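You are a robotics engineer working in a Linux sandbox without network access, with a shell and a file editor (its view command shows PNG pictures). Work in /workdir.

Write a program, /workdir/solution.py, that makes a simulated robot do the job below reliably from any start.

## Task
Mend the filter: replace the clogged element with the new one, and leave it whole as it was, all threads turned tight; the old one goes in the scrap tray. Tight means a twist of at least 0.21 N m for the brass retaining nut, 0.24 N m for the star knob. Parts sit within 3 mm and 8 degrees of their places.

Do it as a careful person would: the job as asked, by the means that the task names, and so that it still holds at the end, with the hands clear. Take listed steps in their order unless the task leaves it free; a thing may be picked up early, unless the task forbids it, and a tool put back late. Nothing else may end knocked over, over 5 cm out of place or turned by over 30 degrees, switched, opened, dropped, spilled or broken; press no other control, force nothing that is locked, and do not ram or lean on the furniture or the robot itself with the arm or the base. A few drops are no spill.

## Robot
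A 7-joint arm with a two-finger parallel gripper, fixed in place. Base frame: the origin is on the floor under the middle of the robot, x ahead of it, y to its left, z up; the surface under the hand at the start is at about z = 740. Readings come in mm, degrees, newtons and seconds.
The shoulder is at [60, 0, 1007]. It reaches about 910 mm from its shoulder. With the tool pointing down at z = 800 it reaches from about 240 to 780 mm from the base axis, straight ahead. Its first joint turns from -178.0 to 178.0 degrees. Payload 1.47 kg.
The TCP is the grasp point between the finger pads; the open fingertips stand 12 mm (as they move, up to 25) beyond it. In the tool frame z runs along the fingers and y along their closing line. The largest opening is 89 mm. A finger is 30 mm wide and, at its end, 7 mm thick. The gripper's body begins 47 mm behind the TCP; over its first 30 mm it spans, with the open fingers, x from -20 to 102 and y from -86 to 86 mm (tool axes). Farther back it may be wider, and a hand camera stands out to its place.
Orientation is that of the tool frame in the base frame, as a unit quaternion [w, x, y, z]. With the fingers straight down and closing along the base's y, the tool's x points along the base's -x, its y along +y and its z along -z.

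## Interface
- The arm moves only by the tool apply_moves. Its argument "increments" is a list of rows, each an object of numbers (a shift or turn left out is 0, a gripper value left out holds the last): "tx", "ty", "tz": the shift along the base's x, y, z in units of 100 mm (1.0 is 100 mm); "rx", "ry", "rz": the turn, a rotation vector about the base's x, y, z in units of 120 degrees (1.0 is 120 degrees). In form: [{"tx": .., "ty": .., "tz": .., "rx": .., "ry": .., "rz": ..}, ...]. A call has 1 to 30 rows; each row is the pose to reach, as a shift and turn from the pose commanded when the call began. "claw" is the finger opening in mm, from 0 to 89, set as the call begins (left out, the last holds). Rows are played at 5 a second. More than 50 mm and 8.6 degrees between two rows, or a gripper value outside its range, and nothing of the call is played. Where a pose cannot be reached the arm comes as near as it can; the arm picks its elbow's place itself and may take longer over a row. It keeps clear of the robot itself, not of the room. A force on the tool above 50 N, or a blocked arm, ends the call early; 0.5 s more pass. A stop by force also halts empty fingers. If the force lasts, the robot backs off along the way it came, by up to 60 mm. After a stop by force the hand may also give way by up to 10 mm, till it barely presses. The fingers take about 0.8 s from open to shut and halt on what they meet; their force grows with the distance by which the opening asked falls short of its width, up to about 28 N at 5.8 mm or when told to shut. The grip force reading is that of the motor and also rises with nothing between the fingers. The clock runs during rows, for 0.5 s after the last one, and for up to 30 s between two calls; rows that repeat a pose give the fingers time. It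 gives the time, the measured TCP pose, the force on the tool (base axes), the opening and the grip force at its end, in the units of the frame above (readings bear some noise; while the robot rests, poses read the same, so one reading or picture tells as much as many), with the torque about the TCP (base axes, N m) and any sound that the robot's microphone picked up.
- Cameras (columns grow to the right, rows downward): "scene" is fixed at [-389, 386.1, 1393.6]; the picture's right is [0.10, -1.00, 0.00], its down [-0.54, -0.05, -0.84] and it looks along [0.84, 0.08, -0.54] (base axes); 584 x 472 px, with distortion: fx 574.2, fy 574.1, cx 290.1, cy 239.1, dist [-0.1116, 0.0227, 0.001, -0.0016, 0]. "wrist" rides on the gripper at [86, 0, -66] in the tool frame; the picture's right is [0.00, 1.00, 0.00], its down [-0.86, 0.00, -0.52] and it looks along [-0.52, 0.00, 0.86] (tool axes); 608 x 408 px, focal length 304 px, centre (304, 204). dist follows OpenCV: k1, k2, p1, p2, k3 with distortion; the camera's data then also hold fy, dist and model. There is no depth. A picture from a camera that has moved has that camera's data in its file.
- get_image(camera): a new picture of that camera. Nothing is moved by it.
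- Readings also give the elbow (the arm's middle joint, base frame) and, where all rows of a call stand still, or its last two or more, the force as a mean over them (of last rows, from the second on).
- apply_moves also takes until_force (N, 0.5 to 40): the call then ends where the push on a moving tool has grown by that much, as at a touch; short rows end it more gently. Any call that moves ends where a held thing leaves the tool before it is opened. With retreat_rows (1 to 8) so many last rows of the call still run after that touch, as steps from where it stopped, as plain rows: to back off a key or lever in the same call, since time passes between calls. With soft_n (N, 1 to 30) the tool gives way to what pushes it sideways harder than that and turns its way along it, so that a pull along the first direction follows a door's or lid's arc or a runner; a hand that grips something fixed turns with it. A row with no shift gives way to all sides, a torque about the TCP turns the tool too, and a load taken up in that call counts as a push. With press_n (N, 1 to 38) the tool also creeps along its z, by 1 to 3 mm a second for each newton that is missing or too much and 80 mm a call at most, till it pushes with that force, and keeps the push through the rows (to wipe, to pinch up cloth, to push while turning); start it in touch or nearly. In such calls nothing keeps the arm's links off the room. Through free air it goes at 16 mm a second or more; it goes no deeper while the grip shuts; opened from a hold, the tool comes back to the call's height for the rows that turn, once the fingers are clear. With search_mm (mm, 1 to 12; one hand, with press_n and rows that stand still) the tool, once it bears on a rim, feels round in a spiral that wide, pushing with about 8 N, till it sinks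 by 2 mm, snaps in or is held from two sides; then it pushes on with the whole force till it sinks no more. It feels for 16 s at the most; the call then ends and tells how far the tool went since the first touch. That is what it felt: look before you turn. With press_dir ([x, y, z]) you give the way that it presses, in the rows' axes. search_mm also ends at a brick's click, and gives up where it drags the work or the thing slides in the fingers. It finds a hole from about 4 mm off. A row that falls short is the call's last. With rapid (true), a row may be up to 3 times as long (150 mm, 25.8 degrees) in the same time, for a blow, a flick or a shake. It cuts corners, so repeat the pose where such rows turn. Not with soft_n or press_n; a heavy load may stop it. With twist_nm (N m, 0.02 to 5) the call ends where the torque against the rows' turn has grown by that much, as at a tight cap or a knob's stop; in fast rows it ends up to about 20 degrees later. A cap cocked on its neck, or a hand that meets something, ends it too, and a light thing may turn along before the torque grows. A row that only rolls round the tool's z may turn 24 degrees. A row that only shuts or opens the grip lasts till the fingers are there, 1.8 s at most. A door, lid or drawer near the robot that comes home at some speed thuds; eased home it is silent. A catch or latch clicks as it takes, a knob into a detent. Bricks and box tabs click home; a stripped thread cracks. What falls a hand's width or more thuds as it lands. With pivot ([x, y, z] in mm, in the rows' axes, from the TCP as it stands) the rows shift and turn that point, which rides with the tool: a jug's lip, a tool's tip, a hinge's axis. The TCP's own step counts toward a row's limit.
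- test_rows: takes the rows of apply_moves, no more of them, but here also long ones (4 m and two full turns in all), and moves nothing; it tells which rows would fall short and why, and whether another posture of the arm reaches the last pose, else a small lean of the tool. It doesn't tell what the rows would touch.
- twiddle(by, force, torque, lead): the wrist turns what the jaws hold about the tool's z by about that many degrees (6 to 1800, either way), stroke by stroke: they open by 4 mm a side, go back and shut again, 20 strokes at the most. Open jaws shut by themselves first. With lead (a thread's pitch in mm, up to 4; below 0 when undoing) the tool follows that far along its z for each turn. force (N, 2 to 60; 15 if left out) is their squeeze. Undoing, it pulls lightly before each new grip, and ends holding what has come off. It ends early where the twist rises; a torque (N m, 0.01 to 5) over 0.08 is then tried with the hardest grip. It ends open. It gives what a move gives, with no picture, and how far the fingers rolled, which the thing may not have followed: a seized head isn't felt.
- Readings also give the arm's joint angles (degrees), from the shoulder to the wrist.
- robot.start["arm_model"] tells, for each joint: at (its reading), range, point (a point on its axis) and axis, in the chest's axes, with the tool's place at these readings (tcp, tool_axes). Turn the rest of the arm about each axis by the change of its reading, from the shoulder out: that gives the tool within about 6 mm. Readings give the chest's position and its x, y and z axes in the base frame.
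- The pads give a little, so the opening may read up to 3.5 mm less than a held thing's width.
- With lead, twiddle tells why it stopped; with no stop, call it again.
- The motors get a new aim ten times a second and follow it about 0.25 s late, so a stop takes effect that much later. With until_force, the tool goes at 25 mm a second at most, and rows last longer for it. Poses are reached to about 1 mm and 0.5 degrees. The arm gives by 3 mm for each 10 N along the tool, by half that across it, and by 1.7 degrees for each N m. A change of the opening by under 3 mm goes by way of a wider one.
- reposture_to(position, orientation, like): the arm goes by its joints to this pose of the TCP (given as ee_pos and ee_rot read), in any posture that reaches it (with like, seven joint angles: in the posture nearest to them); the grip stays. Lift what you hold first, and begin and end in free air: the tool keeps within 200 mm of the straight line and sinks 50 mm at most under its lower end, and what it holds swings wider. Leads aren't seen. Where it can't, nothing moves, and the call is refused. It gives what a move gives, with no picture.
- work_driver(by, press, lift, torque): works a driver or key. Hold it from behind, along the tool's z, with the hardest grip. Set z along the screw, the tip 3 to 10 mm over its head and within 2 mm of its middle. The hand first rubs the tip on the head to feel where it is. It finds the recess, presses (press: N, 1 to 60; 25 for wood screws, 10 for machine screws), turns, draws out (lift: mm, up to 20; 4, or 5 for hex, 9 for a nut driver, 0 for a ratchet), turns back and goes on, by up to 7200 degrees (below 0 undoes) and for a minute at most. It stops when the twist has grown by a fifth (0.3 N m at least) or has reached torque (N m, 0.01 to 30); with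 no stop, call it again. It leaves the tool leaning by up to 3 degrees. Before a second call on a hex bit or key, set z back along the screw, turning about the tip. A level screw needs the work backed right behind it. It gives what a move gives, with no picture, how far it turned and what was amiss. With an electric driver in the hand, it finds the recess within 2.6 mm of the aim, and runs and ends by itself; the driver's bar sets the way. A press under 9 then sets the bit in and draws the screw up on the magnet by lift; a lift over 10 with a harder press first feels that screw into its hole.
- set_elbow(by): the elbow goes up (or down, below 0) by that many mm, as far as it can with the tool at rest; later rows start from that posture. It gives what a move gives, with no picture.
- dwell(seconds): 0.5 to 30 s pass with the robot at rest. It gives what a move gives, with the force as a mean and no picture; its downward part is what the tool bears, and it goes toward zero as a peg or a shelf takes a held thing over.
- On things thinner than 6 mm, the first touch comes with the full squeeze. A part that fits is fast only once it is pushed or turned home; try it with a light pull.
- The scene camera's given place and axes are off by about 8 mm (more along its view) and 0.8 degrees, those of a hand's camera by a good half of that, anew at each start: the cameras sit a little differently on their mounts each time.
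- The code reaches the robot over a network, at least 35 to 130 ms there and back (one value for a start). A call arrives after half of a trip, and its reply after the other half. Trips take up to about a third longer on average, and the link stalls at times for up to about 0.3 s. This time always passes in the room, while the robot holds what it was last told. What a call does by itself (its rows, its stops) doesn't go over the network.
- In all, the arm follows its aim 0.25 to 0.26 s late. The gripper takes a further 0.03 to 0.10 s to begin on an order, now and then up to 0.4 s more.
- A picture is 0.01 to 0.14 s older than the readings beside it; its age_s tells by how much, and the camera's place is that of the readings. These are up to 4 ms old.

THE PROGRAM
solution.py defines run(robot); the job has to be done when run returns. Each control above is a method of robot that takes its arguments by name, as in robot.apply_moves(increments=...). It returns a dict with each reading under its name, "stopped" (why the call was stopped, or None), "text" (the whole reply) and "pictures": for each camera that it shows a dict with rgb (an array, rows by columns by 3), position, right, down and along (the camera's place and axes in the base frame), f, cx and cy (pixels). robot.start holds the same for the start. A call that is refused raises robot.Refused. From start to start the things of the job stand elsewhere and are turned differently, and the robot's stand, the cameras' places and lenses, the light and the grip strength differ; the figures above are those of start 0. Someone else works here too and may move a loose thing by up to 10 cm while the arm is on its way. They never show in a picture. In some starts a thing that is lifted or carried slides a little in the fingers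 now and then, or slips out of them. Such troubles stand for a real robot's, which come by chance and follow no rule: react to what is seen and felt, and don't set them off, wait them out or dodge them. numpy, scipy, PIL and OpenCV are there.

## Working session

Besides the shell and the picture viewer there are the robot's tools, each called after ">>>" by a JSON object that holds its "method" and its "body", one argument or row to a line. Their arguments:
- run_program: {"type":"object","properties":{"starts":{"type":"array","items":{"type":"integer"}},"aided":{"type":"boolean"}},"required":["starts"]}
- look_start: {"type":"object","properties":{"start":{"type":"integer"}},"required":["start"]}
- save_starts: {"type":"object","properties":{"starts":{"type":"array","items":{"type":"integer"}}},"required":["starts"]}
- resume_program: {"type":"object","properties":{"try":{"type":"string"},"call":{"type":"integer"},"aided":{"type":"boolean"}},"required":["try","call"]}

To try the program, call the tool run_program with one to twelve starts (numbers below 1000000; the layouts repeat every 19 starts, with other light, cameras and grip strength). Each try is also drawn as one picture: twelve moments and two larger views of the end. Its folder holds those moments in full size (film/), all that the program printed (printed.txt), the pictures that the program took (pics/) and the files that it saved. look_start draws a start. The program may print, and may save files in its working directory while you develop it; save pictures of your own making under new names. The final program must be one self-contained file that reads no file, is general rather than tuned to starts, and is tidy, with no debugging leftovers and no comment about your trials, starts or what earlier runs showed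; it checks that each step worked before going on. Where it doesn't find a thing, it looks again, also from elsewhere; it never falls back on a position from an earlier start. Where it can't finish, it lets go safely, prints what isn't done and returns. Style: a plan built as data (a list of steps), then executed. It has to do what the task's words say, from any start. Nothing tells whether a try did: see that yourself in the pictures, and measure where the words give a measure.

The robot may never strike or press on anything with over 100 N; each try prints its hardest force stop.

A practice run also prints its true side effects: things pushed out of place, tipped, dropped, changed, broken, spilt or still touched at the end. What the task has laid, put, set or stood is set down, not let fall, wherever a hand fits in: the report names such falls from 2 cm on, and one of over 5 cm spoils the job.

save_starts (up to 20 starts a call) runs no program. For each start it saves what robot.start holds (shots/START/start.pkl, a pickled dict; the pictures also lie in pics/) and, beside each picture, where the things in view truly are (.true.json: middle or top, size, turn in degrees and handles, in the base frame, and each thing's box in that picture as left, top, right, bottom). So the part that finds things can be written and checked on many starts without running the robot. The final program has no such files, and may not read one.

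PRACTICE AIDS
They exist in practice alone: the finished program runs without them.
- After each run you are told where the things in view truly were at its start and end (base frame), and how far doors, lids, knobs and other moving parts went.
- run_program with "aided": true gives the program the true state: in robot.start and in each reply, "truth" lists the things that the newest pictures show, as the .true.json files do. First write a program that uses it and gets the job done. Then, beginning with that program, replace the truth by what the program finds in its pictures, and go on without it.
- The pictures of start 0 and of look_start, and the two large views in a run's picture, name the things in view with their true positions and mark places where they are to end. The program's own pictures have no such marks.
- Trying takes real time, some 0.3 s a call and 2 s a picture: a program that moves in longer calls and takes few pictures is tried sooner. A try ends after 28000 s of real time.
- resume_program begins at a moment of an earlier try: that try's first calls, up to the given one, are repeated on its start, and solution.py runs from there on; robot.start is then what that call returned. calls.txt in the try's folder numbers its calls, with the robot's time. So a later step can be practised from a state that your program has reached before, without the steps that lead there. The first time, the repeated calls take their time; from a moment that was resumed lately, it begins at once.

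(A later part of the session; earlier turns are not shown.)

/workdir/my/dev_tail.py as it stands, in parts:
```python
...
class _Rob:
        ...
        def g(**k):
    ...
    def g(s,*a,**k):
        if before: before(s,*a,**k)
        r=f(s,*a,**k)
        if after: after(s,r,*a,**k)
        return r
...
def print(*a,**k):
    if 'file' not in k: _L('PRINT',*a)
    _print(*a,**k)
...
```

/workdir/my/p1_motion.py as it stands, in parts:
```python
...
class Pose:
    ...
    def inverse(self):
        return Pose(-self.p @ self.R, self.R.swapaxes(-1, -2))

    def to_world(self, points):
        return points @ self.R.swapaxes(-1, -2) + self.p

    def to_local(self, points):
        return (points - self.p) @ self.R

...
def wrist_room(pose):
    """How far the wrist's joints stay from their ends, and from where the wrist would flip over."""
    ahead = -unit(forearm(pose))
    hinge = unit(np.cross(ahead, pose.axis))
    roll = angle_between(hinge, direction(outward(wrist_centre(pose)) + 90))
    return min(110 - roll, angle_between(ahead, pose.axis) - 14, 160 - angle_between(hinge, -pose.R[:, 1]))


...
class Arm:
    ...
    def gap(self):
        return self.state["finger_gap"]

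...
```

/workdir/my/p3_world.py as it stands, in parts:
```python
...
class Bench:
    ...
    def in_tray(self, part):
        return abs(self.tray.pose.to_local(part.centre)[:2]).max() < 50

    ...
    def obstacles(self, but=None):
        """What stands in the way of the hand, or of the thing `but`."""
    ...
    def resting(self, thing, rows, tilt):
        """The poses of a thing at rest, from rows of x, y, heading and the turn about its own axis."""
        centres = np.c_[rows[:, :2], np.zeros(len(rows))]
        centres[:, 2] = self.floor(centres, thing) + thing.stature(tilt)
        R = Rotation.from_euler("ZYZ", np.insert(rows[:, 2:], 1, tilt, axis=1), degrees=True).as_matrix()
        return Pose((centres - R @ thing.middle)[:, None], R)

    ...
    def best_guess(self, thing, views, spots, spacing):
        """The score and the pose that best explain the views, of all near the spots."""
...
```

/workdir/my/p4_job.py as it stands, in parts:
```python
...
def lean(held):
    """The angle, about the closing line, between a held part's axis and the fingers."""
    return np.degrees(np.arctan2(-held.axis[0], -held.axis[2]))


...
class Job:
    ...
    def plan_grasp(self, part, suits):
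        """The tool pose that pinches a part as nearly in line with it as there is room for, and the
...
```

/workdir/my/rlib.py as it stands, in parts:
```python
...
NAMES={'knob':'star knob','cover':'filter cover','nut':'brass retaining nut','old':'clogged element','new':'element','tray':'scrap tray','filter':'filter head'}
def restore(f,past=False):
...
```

```bash
cd /workdir; for r in 1013 2005 2010; do echo == $r; tail -22 runs/030_start$r/log.txt | cut -c1-230 | head -14; done; echo == 1008; grep -n "50 N\|above" runs/030_start1008/log.txt | cut -c1-300; echo == 1011; grep -n "out of reach\|UNWOUND" runs/030_start*/log.txt | cut -c1-330
```

```text
== 1013
[796 t1436] RELEASE ([372.0, 479.0, 805.0], 176) ([370.0, 476.0, 803.0], 180)
[796 t1436] ==== STEP stress nut
[796 t1436] grasp nut [312.8 347.7 787.4] wrist 15 lean 0 play 18
[799 t1446] v201 recognise nut True (0.92, 0) err [ 0.2 -0.   1.4] tilt 0.0/0 [125.3 -23.3   0. ] 
[799 t1446] grasp nut [313.2 348.  787.4] wrist 15 lean 0 play 18
[802 t1450] v202 recognise nut True (0.86, 0) err [-0.2 -0.3  1.4] tilt 0.0/0 [125.2 -23.8   0. ] 
[806 t1459] v203 inspect nut 0.97 was (array([-1. ,  0. , 29.6]), 0.0) now [-1.3  0.2 29.6] 0.1 err [0.1 0.2 1.3] tilt 0.3/0 gap 31.2
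[807 t1459] v204 recognise filter True (0.93, 0) (filter 0.93 at [-0.1 -0.2] e0.6)
[808 t1460] OVER ROD nut 0
[811 t1467] DROPPED nut steep False
[812 t1468] PRINT stress nut: the retaining nut slipped out of the fingers
[816 t1472] v205 guess1 nut 0.68 [(0.26, 0), (0.68, 90), (0.26, 180), (0.0, 0)] err [0.3 0.6 0.9] tilt 90.0/90 [115.  54.  16.]
[823 t1488] v208 guess3 nut 0.64 [(0.25, 0), (0.66, 90), (0.23, 180), (0.64, 90), (0.4, 90)] err [0.2 0.5 0.9] tilt 90.0/90 [115.  54.  16.]
[823 t1488] grasp nut None
== 2005
[480 t901] grasp nut None
[480 t901] grasp nut [233.6 455.6 787.9] wrist -83 lean -161 play 8
[484 t908]   CALL apply_moves {'until_force': 5} [235.7, 454.9, 790.8] F [-0.3, -1.1, 1.0] T 0.01 gap 38.8 | stopped in row 10: the force on the tool changed by as much as was asked; the commanded pose now lies on the row's line, 
[486 t912] v109 recognise nut True (0.55, 141) err [ 0.2  1.7 -0.3] tilt 140.6/137 [87.2 -4.1 22.2] 
[486 t912] grasp nut [233.1 456.9 787.9] wrist 98 lean 161 play 8
[490 t922]   CALL apply_moves {'until_force': 5} [234.6, 456.7, 791.6] F [0.8, -0.2, 1.0] T 0.0 gap 38.8 | stopped in row 10: the force on the tool changed by as much as was asked; the commanded pose now lies on the row's line, as
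[492 t926] v110 recognise nut True (0.59, 141) err [-1.5  0.8 -0.3] tilt 140.6/137 [86.9 -7.5 22.2] 
[492 t926] grasp nut [229.5 453.6 785.3] wrist -65 lean 159 play 8
[496 t935]   CALL apply_moves {'until_force': 5} [231.2, 451.7, 785.9] F [0.9, -0.4, 0.5] T 0.01 gap 38.8 | stopped in row 11: the force on the tool changed by as much as was asked; the commanded pose now lies on the row's line, a
[498 t939] v111 recognise nut True (0.62, 141) err [ 0.4  0.7 -0.3] tilt 140.6/137 [88.3 -6.9 22.2] 
[498 t939] grasp nut [228.1 456.1 788.5] wrist -59 lean -176 play 18
[502 t944]   CALL apply_moves {'until_force': 5} [228.9, 455.0, 789.6] F [0.2, 0.0, -0.7] T 0.03 gap 48.9 | stopped in row 11: the force on the tool changed by as much as was asked; the commanded pose now lies on the row's line, a
[504 t949] v112 recognise nut True (0.54, 141) err [-1.  -0.8 -0.3] tilt 140.6/137 [ 86.5 -12.3  22.2] 
[504 t949] grasp nut None
== 2010
[583 t1088] ==== STEP stress knob
[583 t1088] grasp knob [415.2 476.3 785.2] wrist -1 lean 0 play 18
[586 t1094] v139 recognise knob True (0.76, 0) err [ 0.3  0.4 -0.3] tilt 0.0/0 [-226.4  -23.3    0. ] 
[586 t1094] grasp knob [415.3 476.4 785.2] wrist -2 lean 0 play 18
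[589 t1098] v140 recognise knob True (0.77, 0) err [ 0.3  0.3 -0.3] tilt 0.0/0 [-226.3  -23.4    0. ] 
[593 t1106] v141 inspect knob 0.97 was (array([-1. , -0. , 28.4]), 0.4) now [-1.2  0.1 28.5] 0.4 err [-0.3  0.2 -0.9] tilt 0.2/1 gap 34.3
[594 t1106] v142 recognise filter True (0.95, 0) (filter 0.95 at [0.5 0. ] e0.4)
[595 t1108] OVER ROD knob 1
[598 t1115] DROPPED knob steep False
[599 t1115] PRINT stress knob: the star knob slipped out of the fingers
[603 t1120] v143 guess1 knob 0.4 [(0.4, 0), (0.34, 40), (0.29, 90), (0.33, 180), (0.03, 0)] err [ 0.7 58.5  3.7] tilt 0.0/90 [60. 25. 21.]
[606 t1128] v144 guess1 knob 0.79 [(0.51, 0), (0.79, 40), (0.39, 90), (0.51, 180), (0.03, 0)] err [-0.1 -2.2 -3.9] tilt 40.0/90 [120.  24.  14.]
[612 t1147] v147 guess3 knob 0.71 [(0.33, 0), (0.43, 40), (0.71, 90), (0.27, 180), (0.71, 90), (0.29, 90)] err [-0.2 -0.1 -0.8] tilt 90.0/90 [118.  23.  17.]
[612 t1147] grasp knob None
== 1008
43:[117 t212]   CALL apply_moves {} [571.1, 149.6, 871.5] F [0.7, -0.6, 0.8] T -0.03 gap 43.0 | stopped in row 20: the force on the tool passed its limit at 50 N (the readings are from after the stop); the commanded pose is now the measured one | joints allow a turn about the tool's z of: [180.0, -2
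54:[140 t257]   CALL apply_moves {'until_force': 3} [571.0, 149.8, 838.4] F [0.3, 0.8, 0.5] T -0.03 gap 58.2 | stopped in row 6: the force on the tool changed by as much as was asked; the commanded pose now lies on the row's line, as far along as the tool got | joints allow a turn about the tool's z
72:[202 t359]   CALL apply_moves {'until_force': 5} [440.0, 199.7, 889.8] F [-0.2, 0.4, -0.3] T 0.02 gap 31.5 | stopped in row 3: the force on the tool changed by as much as was asked; the commanded pose now lies on the row's line, as far along as the tool got | joints allow a turn about the tool's 
77:[213 t380]   CALL apply_moves {'until_force': 3} [459.1, 324.5, 789.5] F [-0.4, -0.1, -0.6] T -0.04 gap 30.9 | stopped in row 5: the force on the tool changed by as much as was asked; the commanded pose now lies on the row's line, as far along as the tool got | joints allow a turn about the tool'
89:[232 t412]   CALL apply_moves {'until_force': 3} [536.1, 4.7, 825.4] F [0.1, 0.5, 1.3] T 0.02 gap 39.9 | stopped in row 6: the force on the tool changed by as much as was asked; the commanded pose now lies on the row's line, as far along as the tool got | joints allow a turn about the tool's z of
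110:[275 t481]   CALL apply_moves {} [439.9, 200.5, 942.6] F [-0.3, -0.9, 0.3] T 0.01 gap 0.2 | stopped in row 15: the held thing left the tool; the commanded pose is now the measured one | joints allow a turn about the tool's z of: [240.0, -110.0] heard: thud stops so far: 1, the hardest at 50 N st
121:[298 t525]   CALL apply_moves {'until_force': 3} [503.0, 322.3, 787.0] F [0.3, -0.2, 0.6] T -0.01 gap 31.7 | stopped in row 6: the force on the tool changed by as much as was asked; the commanded pose now lies on the row's line, as far along as the tool got | joints allow a turn about the tool's
131:[321 t567]   CALL apply_moves {'until_force': 3} [469.6, 332.8, 790.3] F [0.0, -0.4, -0.6] T -0.01 gap 30.7 | stopped in row 6: the force on the tool changed by as much as was asked; the commanded pose now lies on the row's line, as far along as the tool got | joints allow a turn about the tool'
144:[348 t615]   CALL apply_moves {'until_force': 3} [460.3, 325.4, 787.4] F [-0.7, -0.5, 0.5] T -0.01 gap 30.5 | stopped in row 6: the force on the tool changed by as much as was asked; the commanded pose now lies on the row's line, as far along as the tool got | joints allow a turn about the tool'
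166:[393 t698]   CALL apply_moves {'until_force': 3} [574.1, 302.1, 791.0] F [0.6, 0.4, 0.4] T 0.04 gap 34.4 | stopped in row 6: the force on the tool changed by as much as was asked; the commanded pose now lies on the row's line, as far along as the tool got | joints allow a turn about the tool's z
179:[420 t750]   CALL apply_moves {'until_force': 3} [569.6, 299.8, 782.8] F [-1.4, -0.3, -0.4] T -0.01 gap 34.2 | stopped in row 5: the force on the tool changed by as much as was asked; the commanded pose now lies on the row's line, as far along as the tool got | joints allow a turn about the tool
201:[463 t822]   CALL apply_moves {'until_force': 3} [456.3, 327.2, 788.8] F [0.0, 0.9, 0.0] T -0.02 gap 31.2 | stopped in row 6: the force on the tool changed by as much as was asked; the commanded pose now lies on the row's line, as far along as the tool got | joints allow a turn about the tool's 
211:[486 t859]   CALL apply_moves {'until_force': 3} [470.4, 332.3, 789.4] F [-0.2, 0.2, 0.8] T -0.03 gap 31.5 | stopped in row 6: the force on the tool changed by as much as was asked; the commanded pose now lies on the row's line, as far along as the tool got | joints allow a turn about the tool's
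224:[513 t907]   CALL apply_moves {'until_force': 3} [460.8, 325.3, 786.5] F [0.2, -0.3, 0.2] T 0.02 gap 31.4 | stopped in row 5: the force on the tool changed by as much as was asked; the commanded pose now lies on the row's line, as far along as the tool got | joints allow a turn about the tool's 
229:[520 t914]   CALL reposture_to  [440.0, 199.0, 1119.6] F [0.6, 0.0, 0.3] T 0.0 gap 45.8 | None | stops so far: 1, the hardest at 50 N
248:[559 t983]   CALL apply_moves {'until_force': 3} [473.9, 417.0, 809.8] F [-0.2, -0.7, -0.4] T 0.0 gap 38.4 | stopped in row 6: the force on the tool changed by as much as was asked; the commanded pose now lies on the row's line, as far along as the tool got | joints allow a turn about the tool's
261:[587 t1032]   CALL apply_moves {'until_force': 3} [461.0, 425.6, 821.6] F [-0.2, -0.8, 0.5] T -0.01 gap 40.1 | stopped in row 6: the force on the tool changed by as much as was asked; the commanded pose now lies on the row's line, as far along as the tool got | joints allow a turn about the tool
283:[631 t1108]   CALL apply_moves {'until_force': 3} [450.8, 326.2, 790.0] F [-0.5, -1.2, 0.0] T 0.01 gap 31.5 | stopped in row 7: the force on the tool changed by as much as was asked; the commanded pose now lies on the row's line, as far along as the tool got | joints allow a turn about the tool'
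287:[644 t1136]   CALL reposture_to  [440.5, 199.0, 1120.3] F [0.1, 0.4, 0.8] T -0.01 gap 88.5 | None | stops so far: 1, the hardest at 50 N
295:[656 t1159]   CALL apply_moves {'until_force': 3} [434.6, 313.3, 787.1] F [0.2, -0.8, 0.6] T 0.02 gap 30.9 | stopped in row 6: the force on the tool changed by as much as was asked; the commanded pose now lies on the row's line, as far along as the tool got | joints allow a turn about the tool's
299:[670 t1188]   CALL reposture_to  [440.1, 199.3, 1120.3] F [1.0, 0.7, 0.8] T 0.01 gap 88.8 | None | stops so far: 1, the hardest at 50 N
307:[682 t1210]   CALL apply_moves {'until_force': 3} [495.7, 326.8, 790.2] F [-0.2, 0.5, 1.2] T -0.01 gap 30.6 | stopped in row 6: the force on the tool changed by as much as was asked; the commanded pose now lies on the row's line, as far along as the tool got | joints allow a turn about the tool'
314:[702 t1246]   CALL apply_moves {} [481.1, 318.3, 942.3] F [0.5, -0.7, -0.2] T -0.02 gap 0.0 | stopped in row 9: the held thing left the tool; the commanded pose is now the measured one | joints allow a turn about the tool's z of: [170.0, -210.0] stops so far: 1, the hardest at 50 N stopped in ro
328:[729 t1296]   CALL apply_moves {'until_force': 3} [481.9, 324.8, 786.5] F [-0.3, 0.0, -0.3] T 0.03 gap 30.8 | stopped in row 6: the force on the tool changed by as much as was asked; the commanded pose now lies on the row's line, as far along as the tool got | joints allow a turn about the tool'
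333:[736 t1304]   CALL reposture_to  [440.1, 199.1, 1120.2] F [-0.4, 0.6, -0.5] T 0.01 gap 45.2 | None | stops so far: 1, the hardest at 50 N
352:[775 t1380]   CALL apply_moves {'until_force': 3} [574.8, 303.1, 788.4] F [0.0, 0.4, 0.6] T 0.01 gap 36.2 | stopped in row 6: the force on the tool changed by as much as was asked; the commanded pose now lies on the row's line, as far along as the tool got | joints allow a turn about the tool's 
365:[802 t1433]   CALL apply_moves {'until_force': 3} [569.7, 300.0, 786.0] F [-0.9, -0.4, 1.1] T 0.01 gap 34.3 | stopped in row 6: the force on the tool changed by as much as was asked; the commanded pose now lies on the row's line, as far along as the tool got | joints allow a turn about the tool'
373:[816 t1450]   CALL apply_moves {} [570.7, 149.3, 1015.8] F [0.9, -0.1, -1.3] T 0.01 gap 0.0 | stopped in row 8: the held thing left the tool; the commanded pose is now the measured one | joints allow a turn about the tool's z of: [180.0, -180.0] stops so far: 1, the hardest at 50 N stopped in ro
403:[887 t1602]   CALL apply_moves {'until_force': 3} [591.0, 130.1, 830.3] F [0.5, -0.8, 0.4] T 0.05 gap 56.9 | stopped in row 5: the force on the tool changed by as much as was asked; the commanded pose now lies on the row's line, as far along as the tool got | joints allow a turn about the tool's
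416:[914 t1654]   CALL apply_moves {'until_force': 3} [570.2, 150.2, 839.3] F [0.2, -0.1, 0.8] T -0.02 gap 58.0 | stopped in row 6: the force on the tool changed by as much as was asked; the commanded pose now lies on the row's line, as far along as the tool got | joints allow a turn about the tool'
441:[962 t1733]   CALL apply_moves {'until_force': 3} [462.8, 327.4, 787.7] F [-0.7, -0.1, 0.7] T 0.02 gap 30.9 | stopped in row 7: the force on the tool changed by as much as was asked; the commanded pose now lies on the row's line, as far along as the tool got | joints allow a turn about the tool'
== 1011
runs/030_start1008/log.txt:15:[35 t73] UNWOUND [125.4, -1.9, -131.3, 120.8, -1.7, 57.9, 94.6] -> [26.5, -17.1, 0.9, 112.1, 0.5, 75.2, -0.3] held None
runs/030_start1008/log.txt:230:[520 t916] UNWOUND [-12.8, 29.9, 57.3, 114.2, -31.9, 53.2, 22.2] -> [27.0, -17.3, 0.6, 112.4, 0.0, 74.8, 0.1] held None
runs/030_start1008/log.txt:288:[644 t1139] UNWOUND [96.1, 32.5, -64.7, 115.0, 35.9, 55.6, 74.0] -> [27.3, -17.1, 0.1, 112.1, 0.3, 75.0, -0.4] held None
runs/030_start1008/log.txt:300:[670 t1191] UNWOUND [-30.1, 35.9, 78.4, 121.4, -42.3, 58.5, 128.7] -> [26.4, -17.4, 1.0, 112.3, 0.5, 74.8, -0.3] held None
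runs/030_start1008/log.txt:334:[736 t1308] UNWOUND [-14.5, 35.6, 59.8, 109.7, -37.2, 56.7, 24.9] -> [26.8, -17.2, 0.7, 112.1, 0.3, 75.1, -0.4] held None
runs/030_start1011/log.txt:15:[35 t72] UNWOUND [87.6, -15.2, -100.1, 117.1, -17.2, 61.2, 107.0] -> [14.5, -24.1, 0.3, 118.1, -0.1, 75.9, 0.3] held None
runs/030_start1011/log.txt:158:[363 t647] UNWOUND [-38.4, 22.8, 70.2, 127.6, -29.3, 48.4, 36.4] -> [13.9, -24.2, 0.7, 118.1, 0.0, 76.1, 0.0] held None
runs/030_start1011/log.txt:231:[510 t916] UNWOUND [-53.3, -43.7, 98.5, 122.4, 28.1, 58.8, 87.6] -> [14.0, -24.0, 0.6, 117.8, 0.2, 76.3, -0.1] held None
runs/030_start1011/log.txt:243:[535 t967] UNWOUND [-111.7, -35.0, 126.5, 109.3, -0.3, 60.0, 111.7] -> [14.2, -24.1, 0.4, 118.0, 0.1, 76.1, -0.2] held None
runs/030_start1011/log.txt:336:[718 t1297]   CALL apply_moves {} [601.5, 42.1, 819.6] F [0.2, -0.5, -0.5] T 0.01 gap 45.0 | None | out of reach, approached as far as the arm can: row 4 (row 4: the arm is stretched; short by 13.0 mm and 0.0 degrees) joints allow a turn about the tool's z of: [170.0, -190.0]
runs/030_start1011/log.txt:338:[721 t1300]   CALL apply_moves {'until_force': 15} [601.5, 41.7, 821.1] F [0.3, -0.7, 0.9] T 0.04 gap 59.3 | None | out of reach, approached as far as the arm can: row 1 (row 1: the arm is stretched; short by 3.0 mm and 0.0 degrees) joints allow a turn about the tool's z of: [170.0, -190.0]
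runs/030_start1013/log.txt:15:[35 t71] UNWOUND [96.6, 30.0, -68.6, 102.7, 30.1, 68.2, 73.9] -> [68.3, -6.2, 0.0, 101.5, -0.1, 74.5, 0.1] held None
runs/030_start2002/log.txt:5:[10 t12]   CALL apply_moves {} [291.0, 585.4, 948.7] F [0.1, 0.4, 0.3] T 0.03 gap 88.7 | None | out of reach, approached as far as the arm can: row 12 (row 12: the arm is stretched; short by 3.0 mm and 3.0 degrees) joints allow a turn about the tool's z of: [200.0, -160.0]
runs/030_start2002/log.txt:171:[390 t693] UNWOUND [119.3, 38.2, -70.2, 114.3, 42.7, 58.8, 70.2] -> [67.4, 17.8, 1.9, 71.8, -0.7, 80.5, 0.2] held None
runs/030_start2002/log.txt:275:[593 t1056] UNWOUND [120.3, 40.2, -71.9, 113.9, 45.0, 60.3, 68.8] -> [67.3, 18.0, 2.0, 71.5, -0.5, 80.7, 0.5] held None
runs/030_start2002/log.txt:321:[687 t1231] UNWOUND [125.9, 30.0, -51.0, 112.1, 4.9, 54.2, 104.1] -> [67.8, 17.6, 1.4, 72.1, -0.4, 80.3, 0.2] held None
runs/030_start2004/log.txt:15:[35 t71] UNWOUND [80.2, 33.0, -52.7, 90.4, 27.3, 70.3, 78.2] -> [69.5, 3.2, -3.3, 90.7, 0.0, 76.1, 0.2] held None
runs/030_start2005/log.txt:15:[31 t58] UNWOUND [95.7, 22.8, -53.2, 101.8, 20.2, 65.4, 81.1] -> [85.8, 3.4, -8.0, 90.7, 0.4, 75.8, -0.4] held None
runs/030_start2007/log.txt:15:[35 t74] UNWOUND [111.7, -9.1, -133.3, 114.8, -7.8, 59.2, 98.9] -> [7.5, -26.0, 0.2, 119.5, -0.2, 76.5, 0.2] held None
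runs/030_start2007/log.txt:179:[412 t747] UNWOUND [-35.8, -4.6, 66.5, 139.4, -7.9, 45.1, 110.0] -> [7.5, -26.0, 0.0, 119.5, 0.1, 76.5, 0.0] held None
runs/030_start2007/log.txt:345:[754 t1404] UNWOUND [-68.4, -60.9, 86.1, 114.5, 42.4, 75.1, 73.4] -> [7.3, -26.2, 0.2, 119.8, 0.2, 76.3, 0.0] held None
runs/030_start2010/log.txt:15:[35 t74] UNWOUND [77.9, 44.9, -95.0, 115.5, 46.3, 75.5, 59.8] -> [33.9, -12.4, -0.4, 107.8, -0.2, 74.6, 0.1] held None
```

```bash
cd /workdir; cat my/rlib.py; cat my/sv.py; cat my/zoom.py
```

```text
import pickle,json,time,sys,glob,re
for f in ('p1_motion','p2_vision','p3_world','p4_job'): exec(open(f"{__import__('os').environ.get('SRC','/workdir/my')}/{f}.py").read())
_t=open('/workdir/my/tlib.py').read(); exec(_t[_t.index('np.set_print'):])
NAMES={'knob':'star knob','cover':'filter cover','nut':'brass retaining nut','old':'clogged element','new':'element','tray':'scrap tray','filter':'filter head'}
def restore(f,past=False):
    d=pickle.load(open(f,'rb')); j=Job.__new__(Job); U=lambda q:None if q is None else Pose(q[0].copy(),q[1].copy())
    j.parts=make_parts(); j.mount=U(d['mount']); j.bench=Bench(U(d['bench']),list(j.parts.values()))
    for k,p in j.parts.items(): p.pose=U(d['parts'][k])
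    j.bench.tray.pose=U(d['tray'])
    if d['leaflet']: j.bench.leaflet=[Block(U(d['leaflet']),(430,330),200,bears=False)]
    j.held=d['held'] and j.parts[d['held']]; j.in_hand=U(d['in_hand']); T=Pose(d['p'],d['R'])
    v=View(d,T@j.mount,T)
    v=v.without([T.to_world(q) for q in finger_hulls(d['gap'])])
    if d.get('filter'): j.bench.filter.pose=U(d['filter'])
    if j.held and past: v=v.without([j.held.corners(T@j.in_hand)])
    j.look=lambda:v; j.things=dict(j.parts,tray=j.bench.tray,filter=j.bench.filter)
    return j,v,d
def events(run,kind):
    for line in open(f'{run}/log.txt'):
        m=re.search(r' v(\d+) '+kind+r' (\w+)',line)
        if m: yield f'{run}/v{int(m[1]):03d}.pkl',m[2]
def label(im,t):
    cv2.putText(im,t,(4,16),0,.5,(0,0,255),1,cv2.LINE_AA); return im
import sys,pickle,glob,cv2,numpy as np
fs=[f for a in sys.argv[3:] for f in sorted(glob.glob('runs/'+a+'.pkl'))]; cols=int(sys.argv[1]); sc=float(sys.argv[2]); L=[]
for f in fs:
    d=pickle.load(open(f,'rb')); im=cv2.resize(d['rgb'][:,:,::-1].copy(),None,fx=sc,fy=sc,interpolation=cv2.INTER_AREA if sc<1 else cv2.INTER_CUBIC)
    cv2.putText(im,f[5:-4].replace('start','')+' '+d['who'],(4,14),0,.45,(0,0,255),1,cv2.LINE_AA); L.append(im)
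while len(L)%cols: L.append(0*L[0])
cv2.imwrite('my/v.png',np.vstack([np.hstack(L[i:i+cols]) for i in range(0,len(L),cols)]))
# zoom.py key cols size run/vNNN ... : crops round the true place of a thing
exec(open('my/rlib.py').read())
k=sys.argv[1]; size=int(sys.argv[3]); L=[]
for f in [f for a in sys.argv[4:] for f in sorted(glob.glob('runs/'+a+'.pkl'))]:
    j,v,d=restore(f); t=d['truth'].get(NAMES[k])
    if not t: continue
    c=v.camera.to_local(np.array(t['centre'])); px=v.pixels(c); w=1.6*max(j.things[k].radius,j.things[k].height/2)*304/c[2]
    im=cv2.warpAffine((255*(d['rgb'][:,:,::-1]/255.)**.55).astype(np.uint8),np.array([[1,0,w-px[0]],[0,1,w-px[1]]])*size/2/w,(size,size),flags=cv2.INTER_CUBIC)
    L.append(label(im,f"{f[7:-4].replace('start','')} t{t['tilt']} y{t.get('yaw')}"))
print(t); sheet(L,int(sys.argv[2]))
```

```bash
cd /workdir; sed -n 34,56p runs/030_start1008/log.txt | cut -c1-330; echo; sed -n 325,340p runs/030_start1011/log.txt | cut -c1-220; python3 my/sv.py 3 0.8 030_start1013/v20[678] 030_start2005/v11[012] 030_start2010/v14[567]
```

```text
[103 t188]   CALL apply_moves {'until_force': 3} [569.8, 275.3, 786.5] F [1.0, -0.7, 0.3] T 0.05 gap 34.5 | stopped in row 6: the force on the tool changed by as much as was asked; the commanded pose now lies on the row's line, as far along as the tool got | joints allow a turn about the tool's z of: [210.0, -210.0] stopped in r
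[107 t193] v20 recognise knob True (0.78, 0) err [0.6 0.3 1. ] tilt 0.0/0 [-75.3 130.6   0. ] 
[108 t193] RELEASE ([570.0, 275.0, 770.0], 0) ([570.0, 275.0, 769.0], 0)
[108 t193] ==== STEP lift the cover off
[108 t193] grasp cover [439.9 199.7 870.5] wrist -62 lean 0 play 18
[111 t201] v21 recognise cover True (0.74, 0) err [-0.2  0.3  0.5] tilt 0.0/0 [-0.3 -0.2 32. ] (filter 0.93 at [ 0.6 -0. ] e0.6)
[111 t201] grasp cover [439.8 200.3 870.5] wrist -62 lean 0 play 18
[114 t205] v22 recognise cover True (0.74, 0) err [-0.3  0.2  0.5] tilt 0.0/0 [-0.2 -0.3 32. ] (filter 0.95 at [0.6 0. ] e0.6)
[116 t212] rest [ 50. 130.   0.] 0 0
[117 t212]   CALL apply_moves {} [571.1, 149.6, 871.5] F [0.7, -0.6, 0.8] T -0.03 gap 43.0 | stopped in row 20: the force on the tool passed its limit at 50 N (the readings are from after the stop); the commanded pose is now the measured one | joints allow a turn about the tool's z of: [180.0, -210.0] heard: thud stops so far: 1
[117 t217] PRINT lift the cover off: the cover slipped out of the fingers
[121 t221] v23 guess1 cover 0.85 [(0.85, 0), (0.26, 90), (0.6, 180), (0.0, 0)] err [0.2 0.5 0.5] tilt 0.0/0 [ 50. 130.  45.]
[128 t238] v26 guess3 cover 0.84 [(0.84, 0), (0.13, 90), (0.64, 180)] err [0.2 0.4 0.5] tilt 0.0/0 [ 51. 130.  45.]
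[128 t238] grasp cover [570.2 149.4 838.5] wrist 0 lean 0 play 18
[131 t247] v27 recognise cover True (0.84, 0) err [0.2 0.2 0.5] tilt 0.0/0 [ 50.7 130.2   0. ] 
[131 t247] grasp cover [570.2 149.2 838.5] wrist 0 lean 0 play 18
[134 t251] v28 recognise cover True (0.87, 0) err [0.2 0.5 0.5] tilt 0.0/0 [ 50.5 130.2   0. ] 
[136 t254] rest [ 50. 130.   0.] 0 0
[138 t255] v29 inspect cover 0.92 was (array([-0.7, -0. , 79.9]), -0.2) now [-0.6 -0.1 80. ] 0.0 err [-0.7  0.   0.7] tilt 0.3/0 gap 58.2
[138 t255] rest [ 50. 130.   0.] 0 0
[140 t257]   CALL apply_moves {'until_force': 3} [571.0, 149.8, 838.4] F [0.3, 0.8, 0.5] T -0.03 gap 58.2 | stopped in row 6: the force on the tool changed by as much as was asked; the commanded pose now lies on the row's line, as far along as the tool got | joints allow a turn about the tool's z of: [210.0, -210.0] stops so far
[144 t262] v30 recognise cover True (0.85, 0) err [-0.2  0.6  0.5] tilt 0.0/0 [ 50.3 130.8   0. ] 
[145 t262] RELEASE ([571.0, 150.0, 803.0], 0) ([571.0, 149.0, 803.0], 0)

[692 t1249]   CALL apply_moves {'until_force': 3} [413.4, 293.4, 787.1] F [-0.3, 0.6, 0.0] T -0.01 gap 31.2 | stopped in row 5: the force on the tool changed by as much as was asked; the commanded pose now lies on the ro
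[702 t1270] v171 guess3 nut 0.76 [(0.22, 0), (0.76, 90), (0.17, 180), (0.76, 90), (0.3, 90)] err [-0.1 -0.2  0. ] tilt 90.0/90 [-199.  -46.   16.]
[703 t1270] RELEASE ([394.0, 300.0, 774.0], 90) ([394.0, 299.0, 774.0], 90)
[703 t1270] grasp nut [372.  306.  786.4] wrist 63 lean 30 play 18
[706 t1278] v172 recognise nut True (0.91, 90) err [-0.   0.1  0. ] tilt 90.0/90 [-196.4  -37.6   16. ] 
[706 t1278] grasp nut [372.  306.1 786.4] wrist 62 lean 30 play 18
[709 t1282] v173 recognise nut True (0.86, 90) err [-0.4  0.2  0. ] tilt 90.0/90 [-196.6  -38.    16. ] 
[711 t1285] rest [ 50. 108.   0.] 15 0
[713 t1292] v174 inspect nut 0.9 was (array([ 5.7, -0. , 32.9]), 30.0) now [ 2.4  0.1 41.4] 42.2 err [-7.9  0.8 -5.2] tilt 12.2/0 gap 30.6
[713 t1292] rest [ 50. 108.   0.] 45 0
[715 t1294]   CALL apply_moves {'until_force': 3} [574.1, 46.3, 788.4] F [-0.1, -0.2, 0.3] T 0.0 gap 30.6 | stopped in row 7: the force on the tool changed by as much as was asked; the commanded pose now lies on the row'
[718 t1297]   CALL apply_moves {} [601.5, 42.1, 819.6] F [0.2, -0.5, -0.5] T 0.01 gap 45.0 | None | out of reach, approached as far as the arm can: row 4 (row 4: the arm is stretched; short by 13.0 mm and 0.0 degrees) jo
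[718 t1298] PRINT stress nut: the arm falls short of its goal
[721 t1300]   CALL apply_moves {'until_force': 15} [601.5, 41.7, 821.1] F [0.3, -0.7, 0.9] T 0.04 gap 59.3 | None | out of reach, approached as far as the arm can: row 1 (row 1: the arm is stretched; short by 3.0 mm and 
[721 t1301] grasp nut [548.1  50.3 786.5] wrist 0 lean 0 play 18
[724 t1305] v175 recognise nut True (0.92, 0) err [-0.2  0.2  0.5] tilt 0.0/0 [ 51.1 115.7   0. ] 
```

View /workdir/my/v.png

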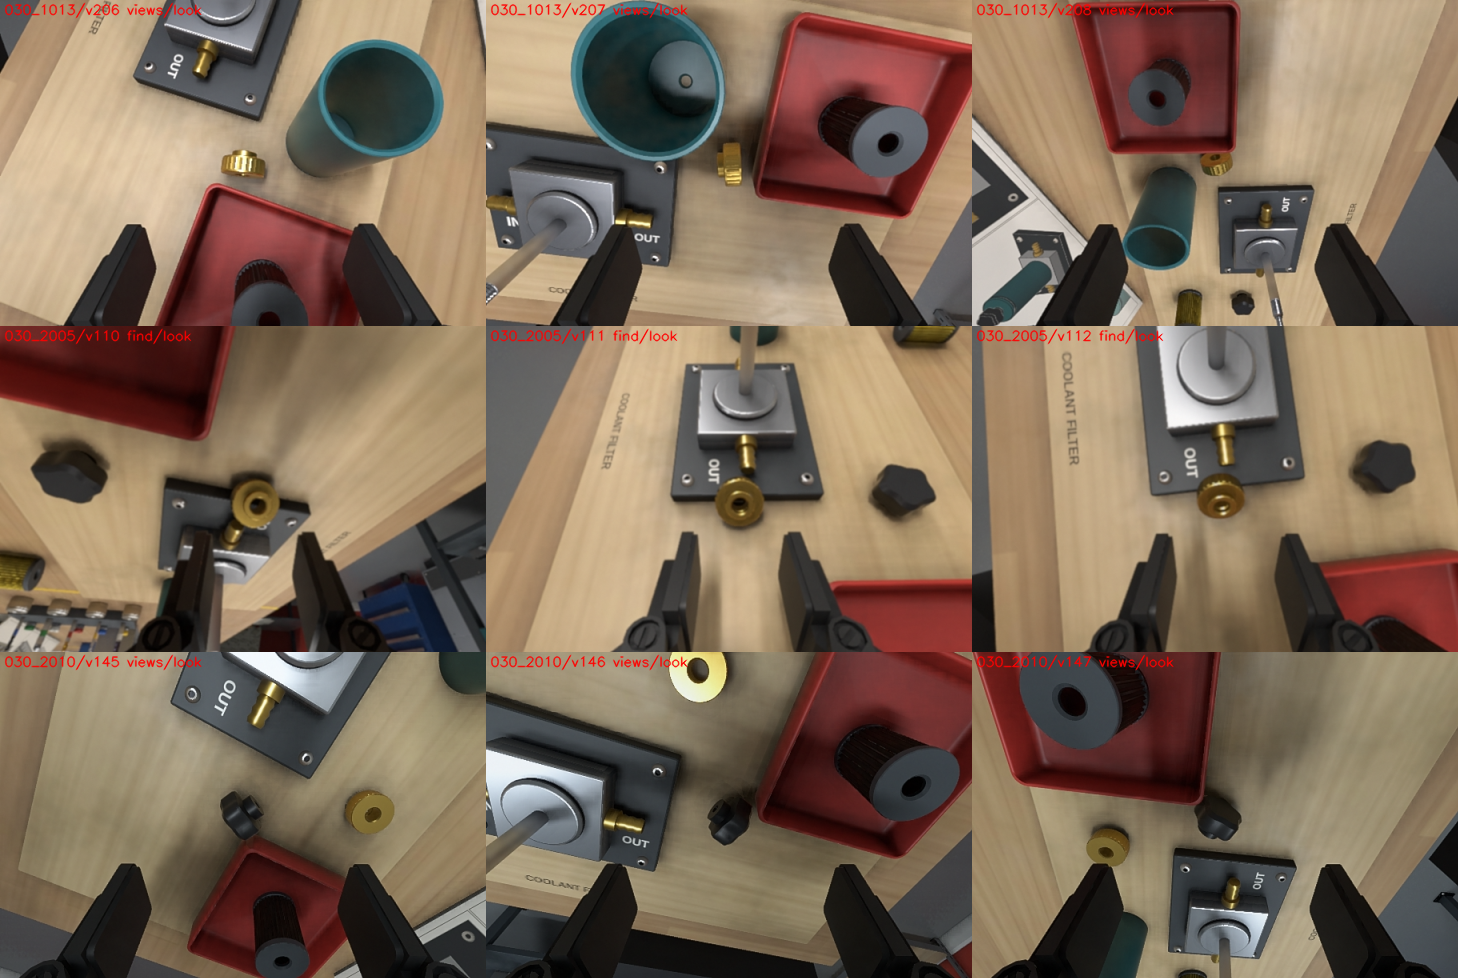

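```bash
cd /workdir; cat > my/t33.py <<'E'
exec(open('my/rlib.py').read())
class A: gap=50
def setup(run,vs,key):
    views=[]
    for n in vs:
        j,v,d=restore(f'runs/{run}/v{n:03d}.pkl'); views.append(v)
    j.arm=A(); p=j.parts[key]; p.pose=None; c=np.array(d['truth'][NAMES[key]]['centre'])
    spots=c+[(x,y,0) for x,y in product(range(-10,11,5),repeat=2)]
    s,p.pose=j.bench.best_guess(p,views,spots,5); return j,p
if __name__=='__main__':
  for run,vs,key in (('030_start1013',(206,207,208),'nut'),('030_start2010',(145,146,147),'knob')):
    j,p=setup(run,vs,key); print(run,p.tilt,j.bench.frame.to_local(p.centre))
    t=time.time(); print(' new',j.plan_grasp(p,lambda t:True)[0],time.time()-t)
    wr=wrist_room; wrist_room=lambda q:99; g=j.plan_grasp(p,lambda t:True)[0]; wrist_room=wr
    print(' old',g and (lean(g.inverse()@p.pose),wrist_room(g)))
    pickle.dump((run,vs,key,p.pose.p,p.pose.R),open(f'/tmp/case_{run}.pkl','wb'))
    # share of lying poses without a grasp, all over the board, and against something
    rng=np.random.default_rng(0)
    for k,tilt in (('nut',90),('nut',180),('nut',0),('knob',90),('knob',40),('new',90)):
        q=j.parts[k]; keep=q.pose; keep2=p.pose; p.pose=None; q.pose=None; n=bad=0; n2=bad2=0
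        while n<60:
            xy=j.bench.frame.to_world(np.array([rng.uniform(-250,250),rng.uniform(-110,160),0]))
            pose=j.bench.resting(q,np.array([[xy[0],xy[1],rng.uniform(0,360),rng.uniform(0,72)]]),tilt)[0]
            pts=pose.to_world(q.solid.points); room=min(b.gap(pts).min() for b in j.bench.obstacles(q)[2:])
            if room<0.5 or room>15 or j.bench.in_tray(type('P',(),dict(centre=xy))): continue
            q.pose=pose; n+=1; bad+=j.plan_grasp(q,lambda t:True)[0] is None; q.pose=None
        q.pose=keep; p.pose=keep2; print('  ',k,tilt,'near something: no grasp',bad,'/',n,flush=True)
E
timeout 570 python3 my/t33.py
```

```text
030_start1013 89.99999999999999 [114.83  54.28  16.  ]
 new None 1.0668814182281494
 old None
   nut 90 near something: no grasp 24 / 60
   nut 180 near something: no grasp 2 / 60
   nut 0 near something: no grasp 6 / 60
   knob 90 near something: no grasp 29 / 60
   knob 40 near something: no grasp 16 / 60
   new 90 near something: no grasp 4 / 60
030_start2010 90.0 [118.23  23.44  17.  ]
 new None 0.3977663516998291
 old None
   nut 90 near something: no grasp 22 / 60
   nut 180 near something: no grasp 1 / 60
   nut 0 near something: no grasp 1 / 60
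   knob 90 near something: no grasp 22 / 60
   knob 40 near something: no grasp 24 / 60
   new 90 near something: no grasp 2 / 60
```

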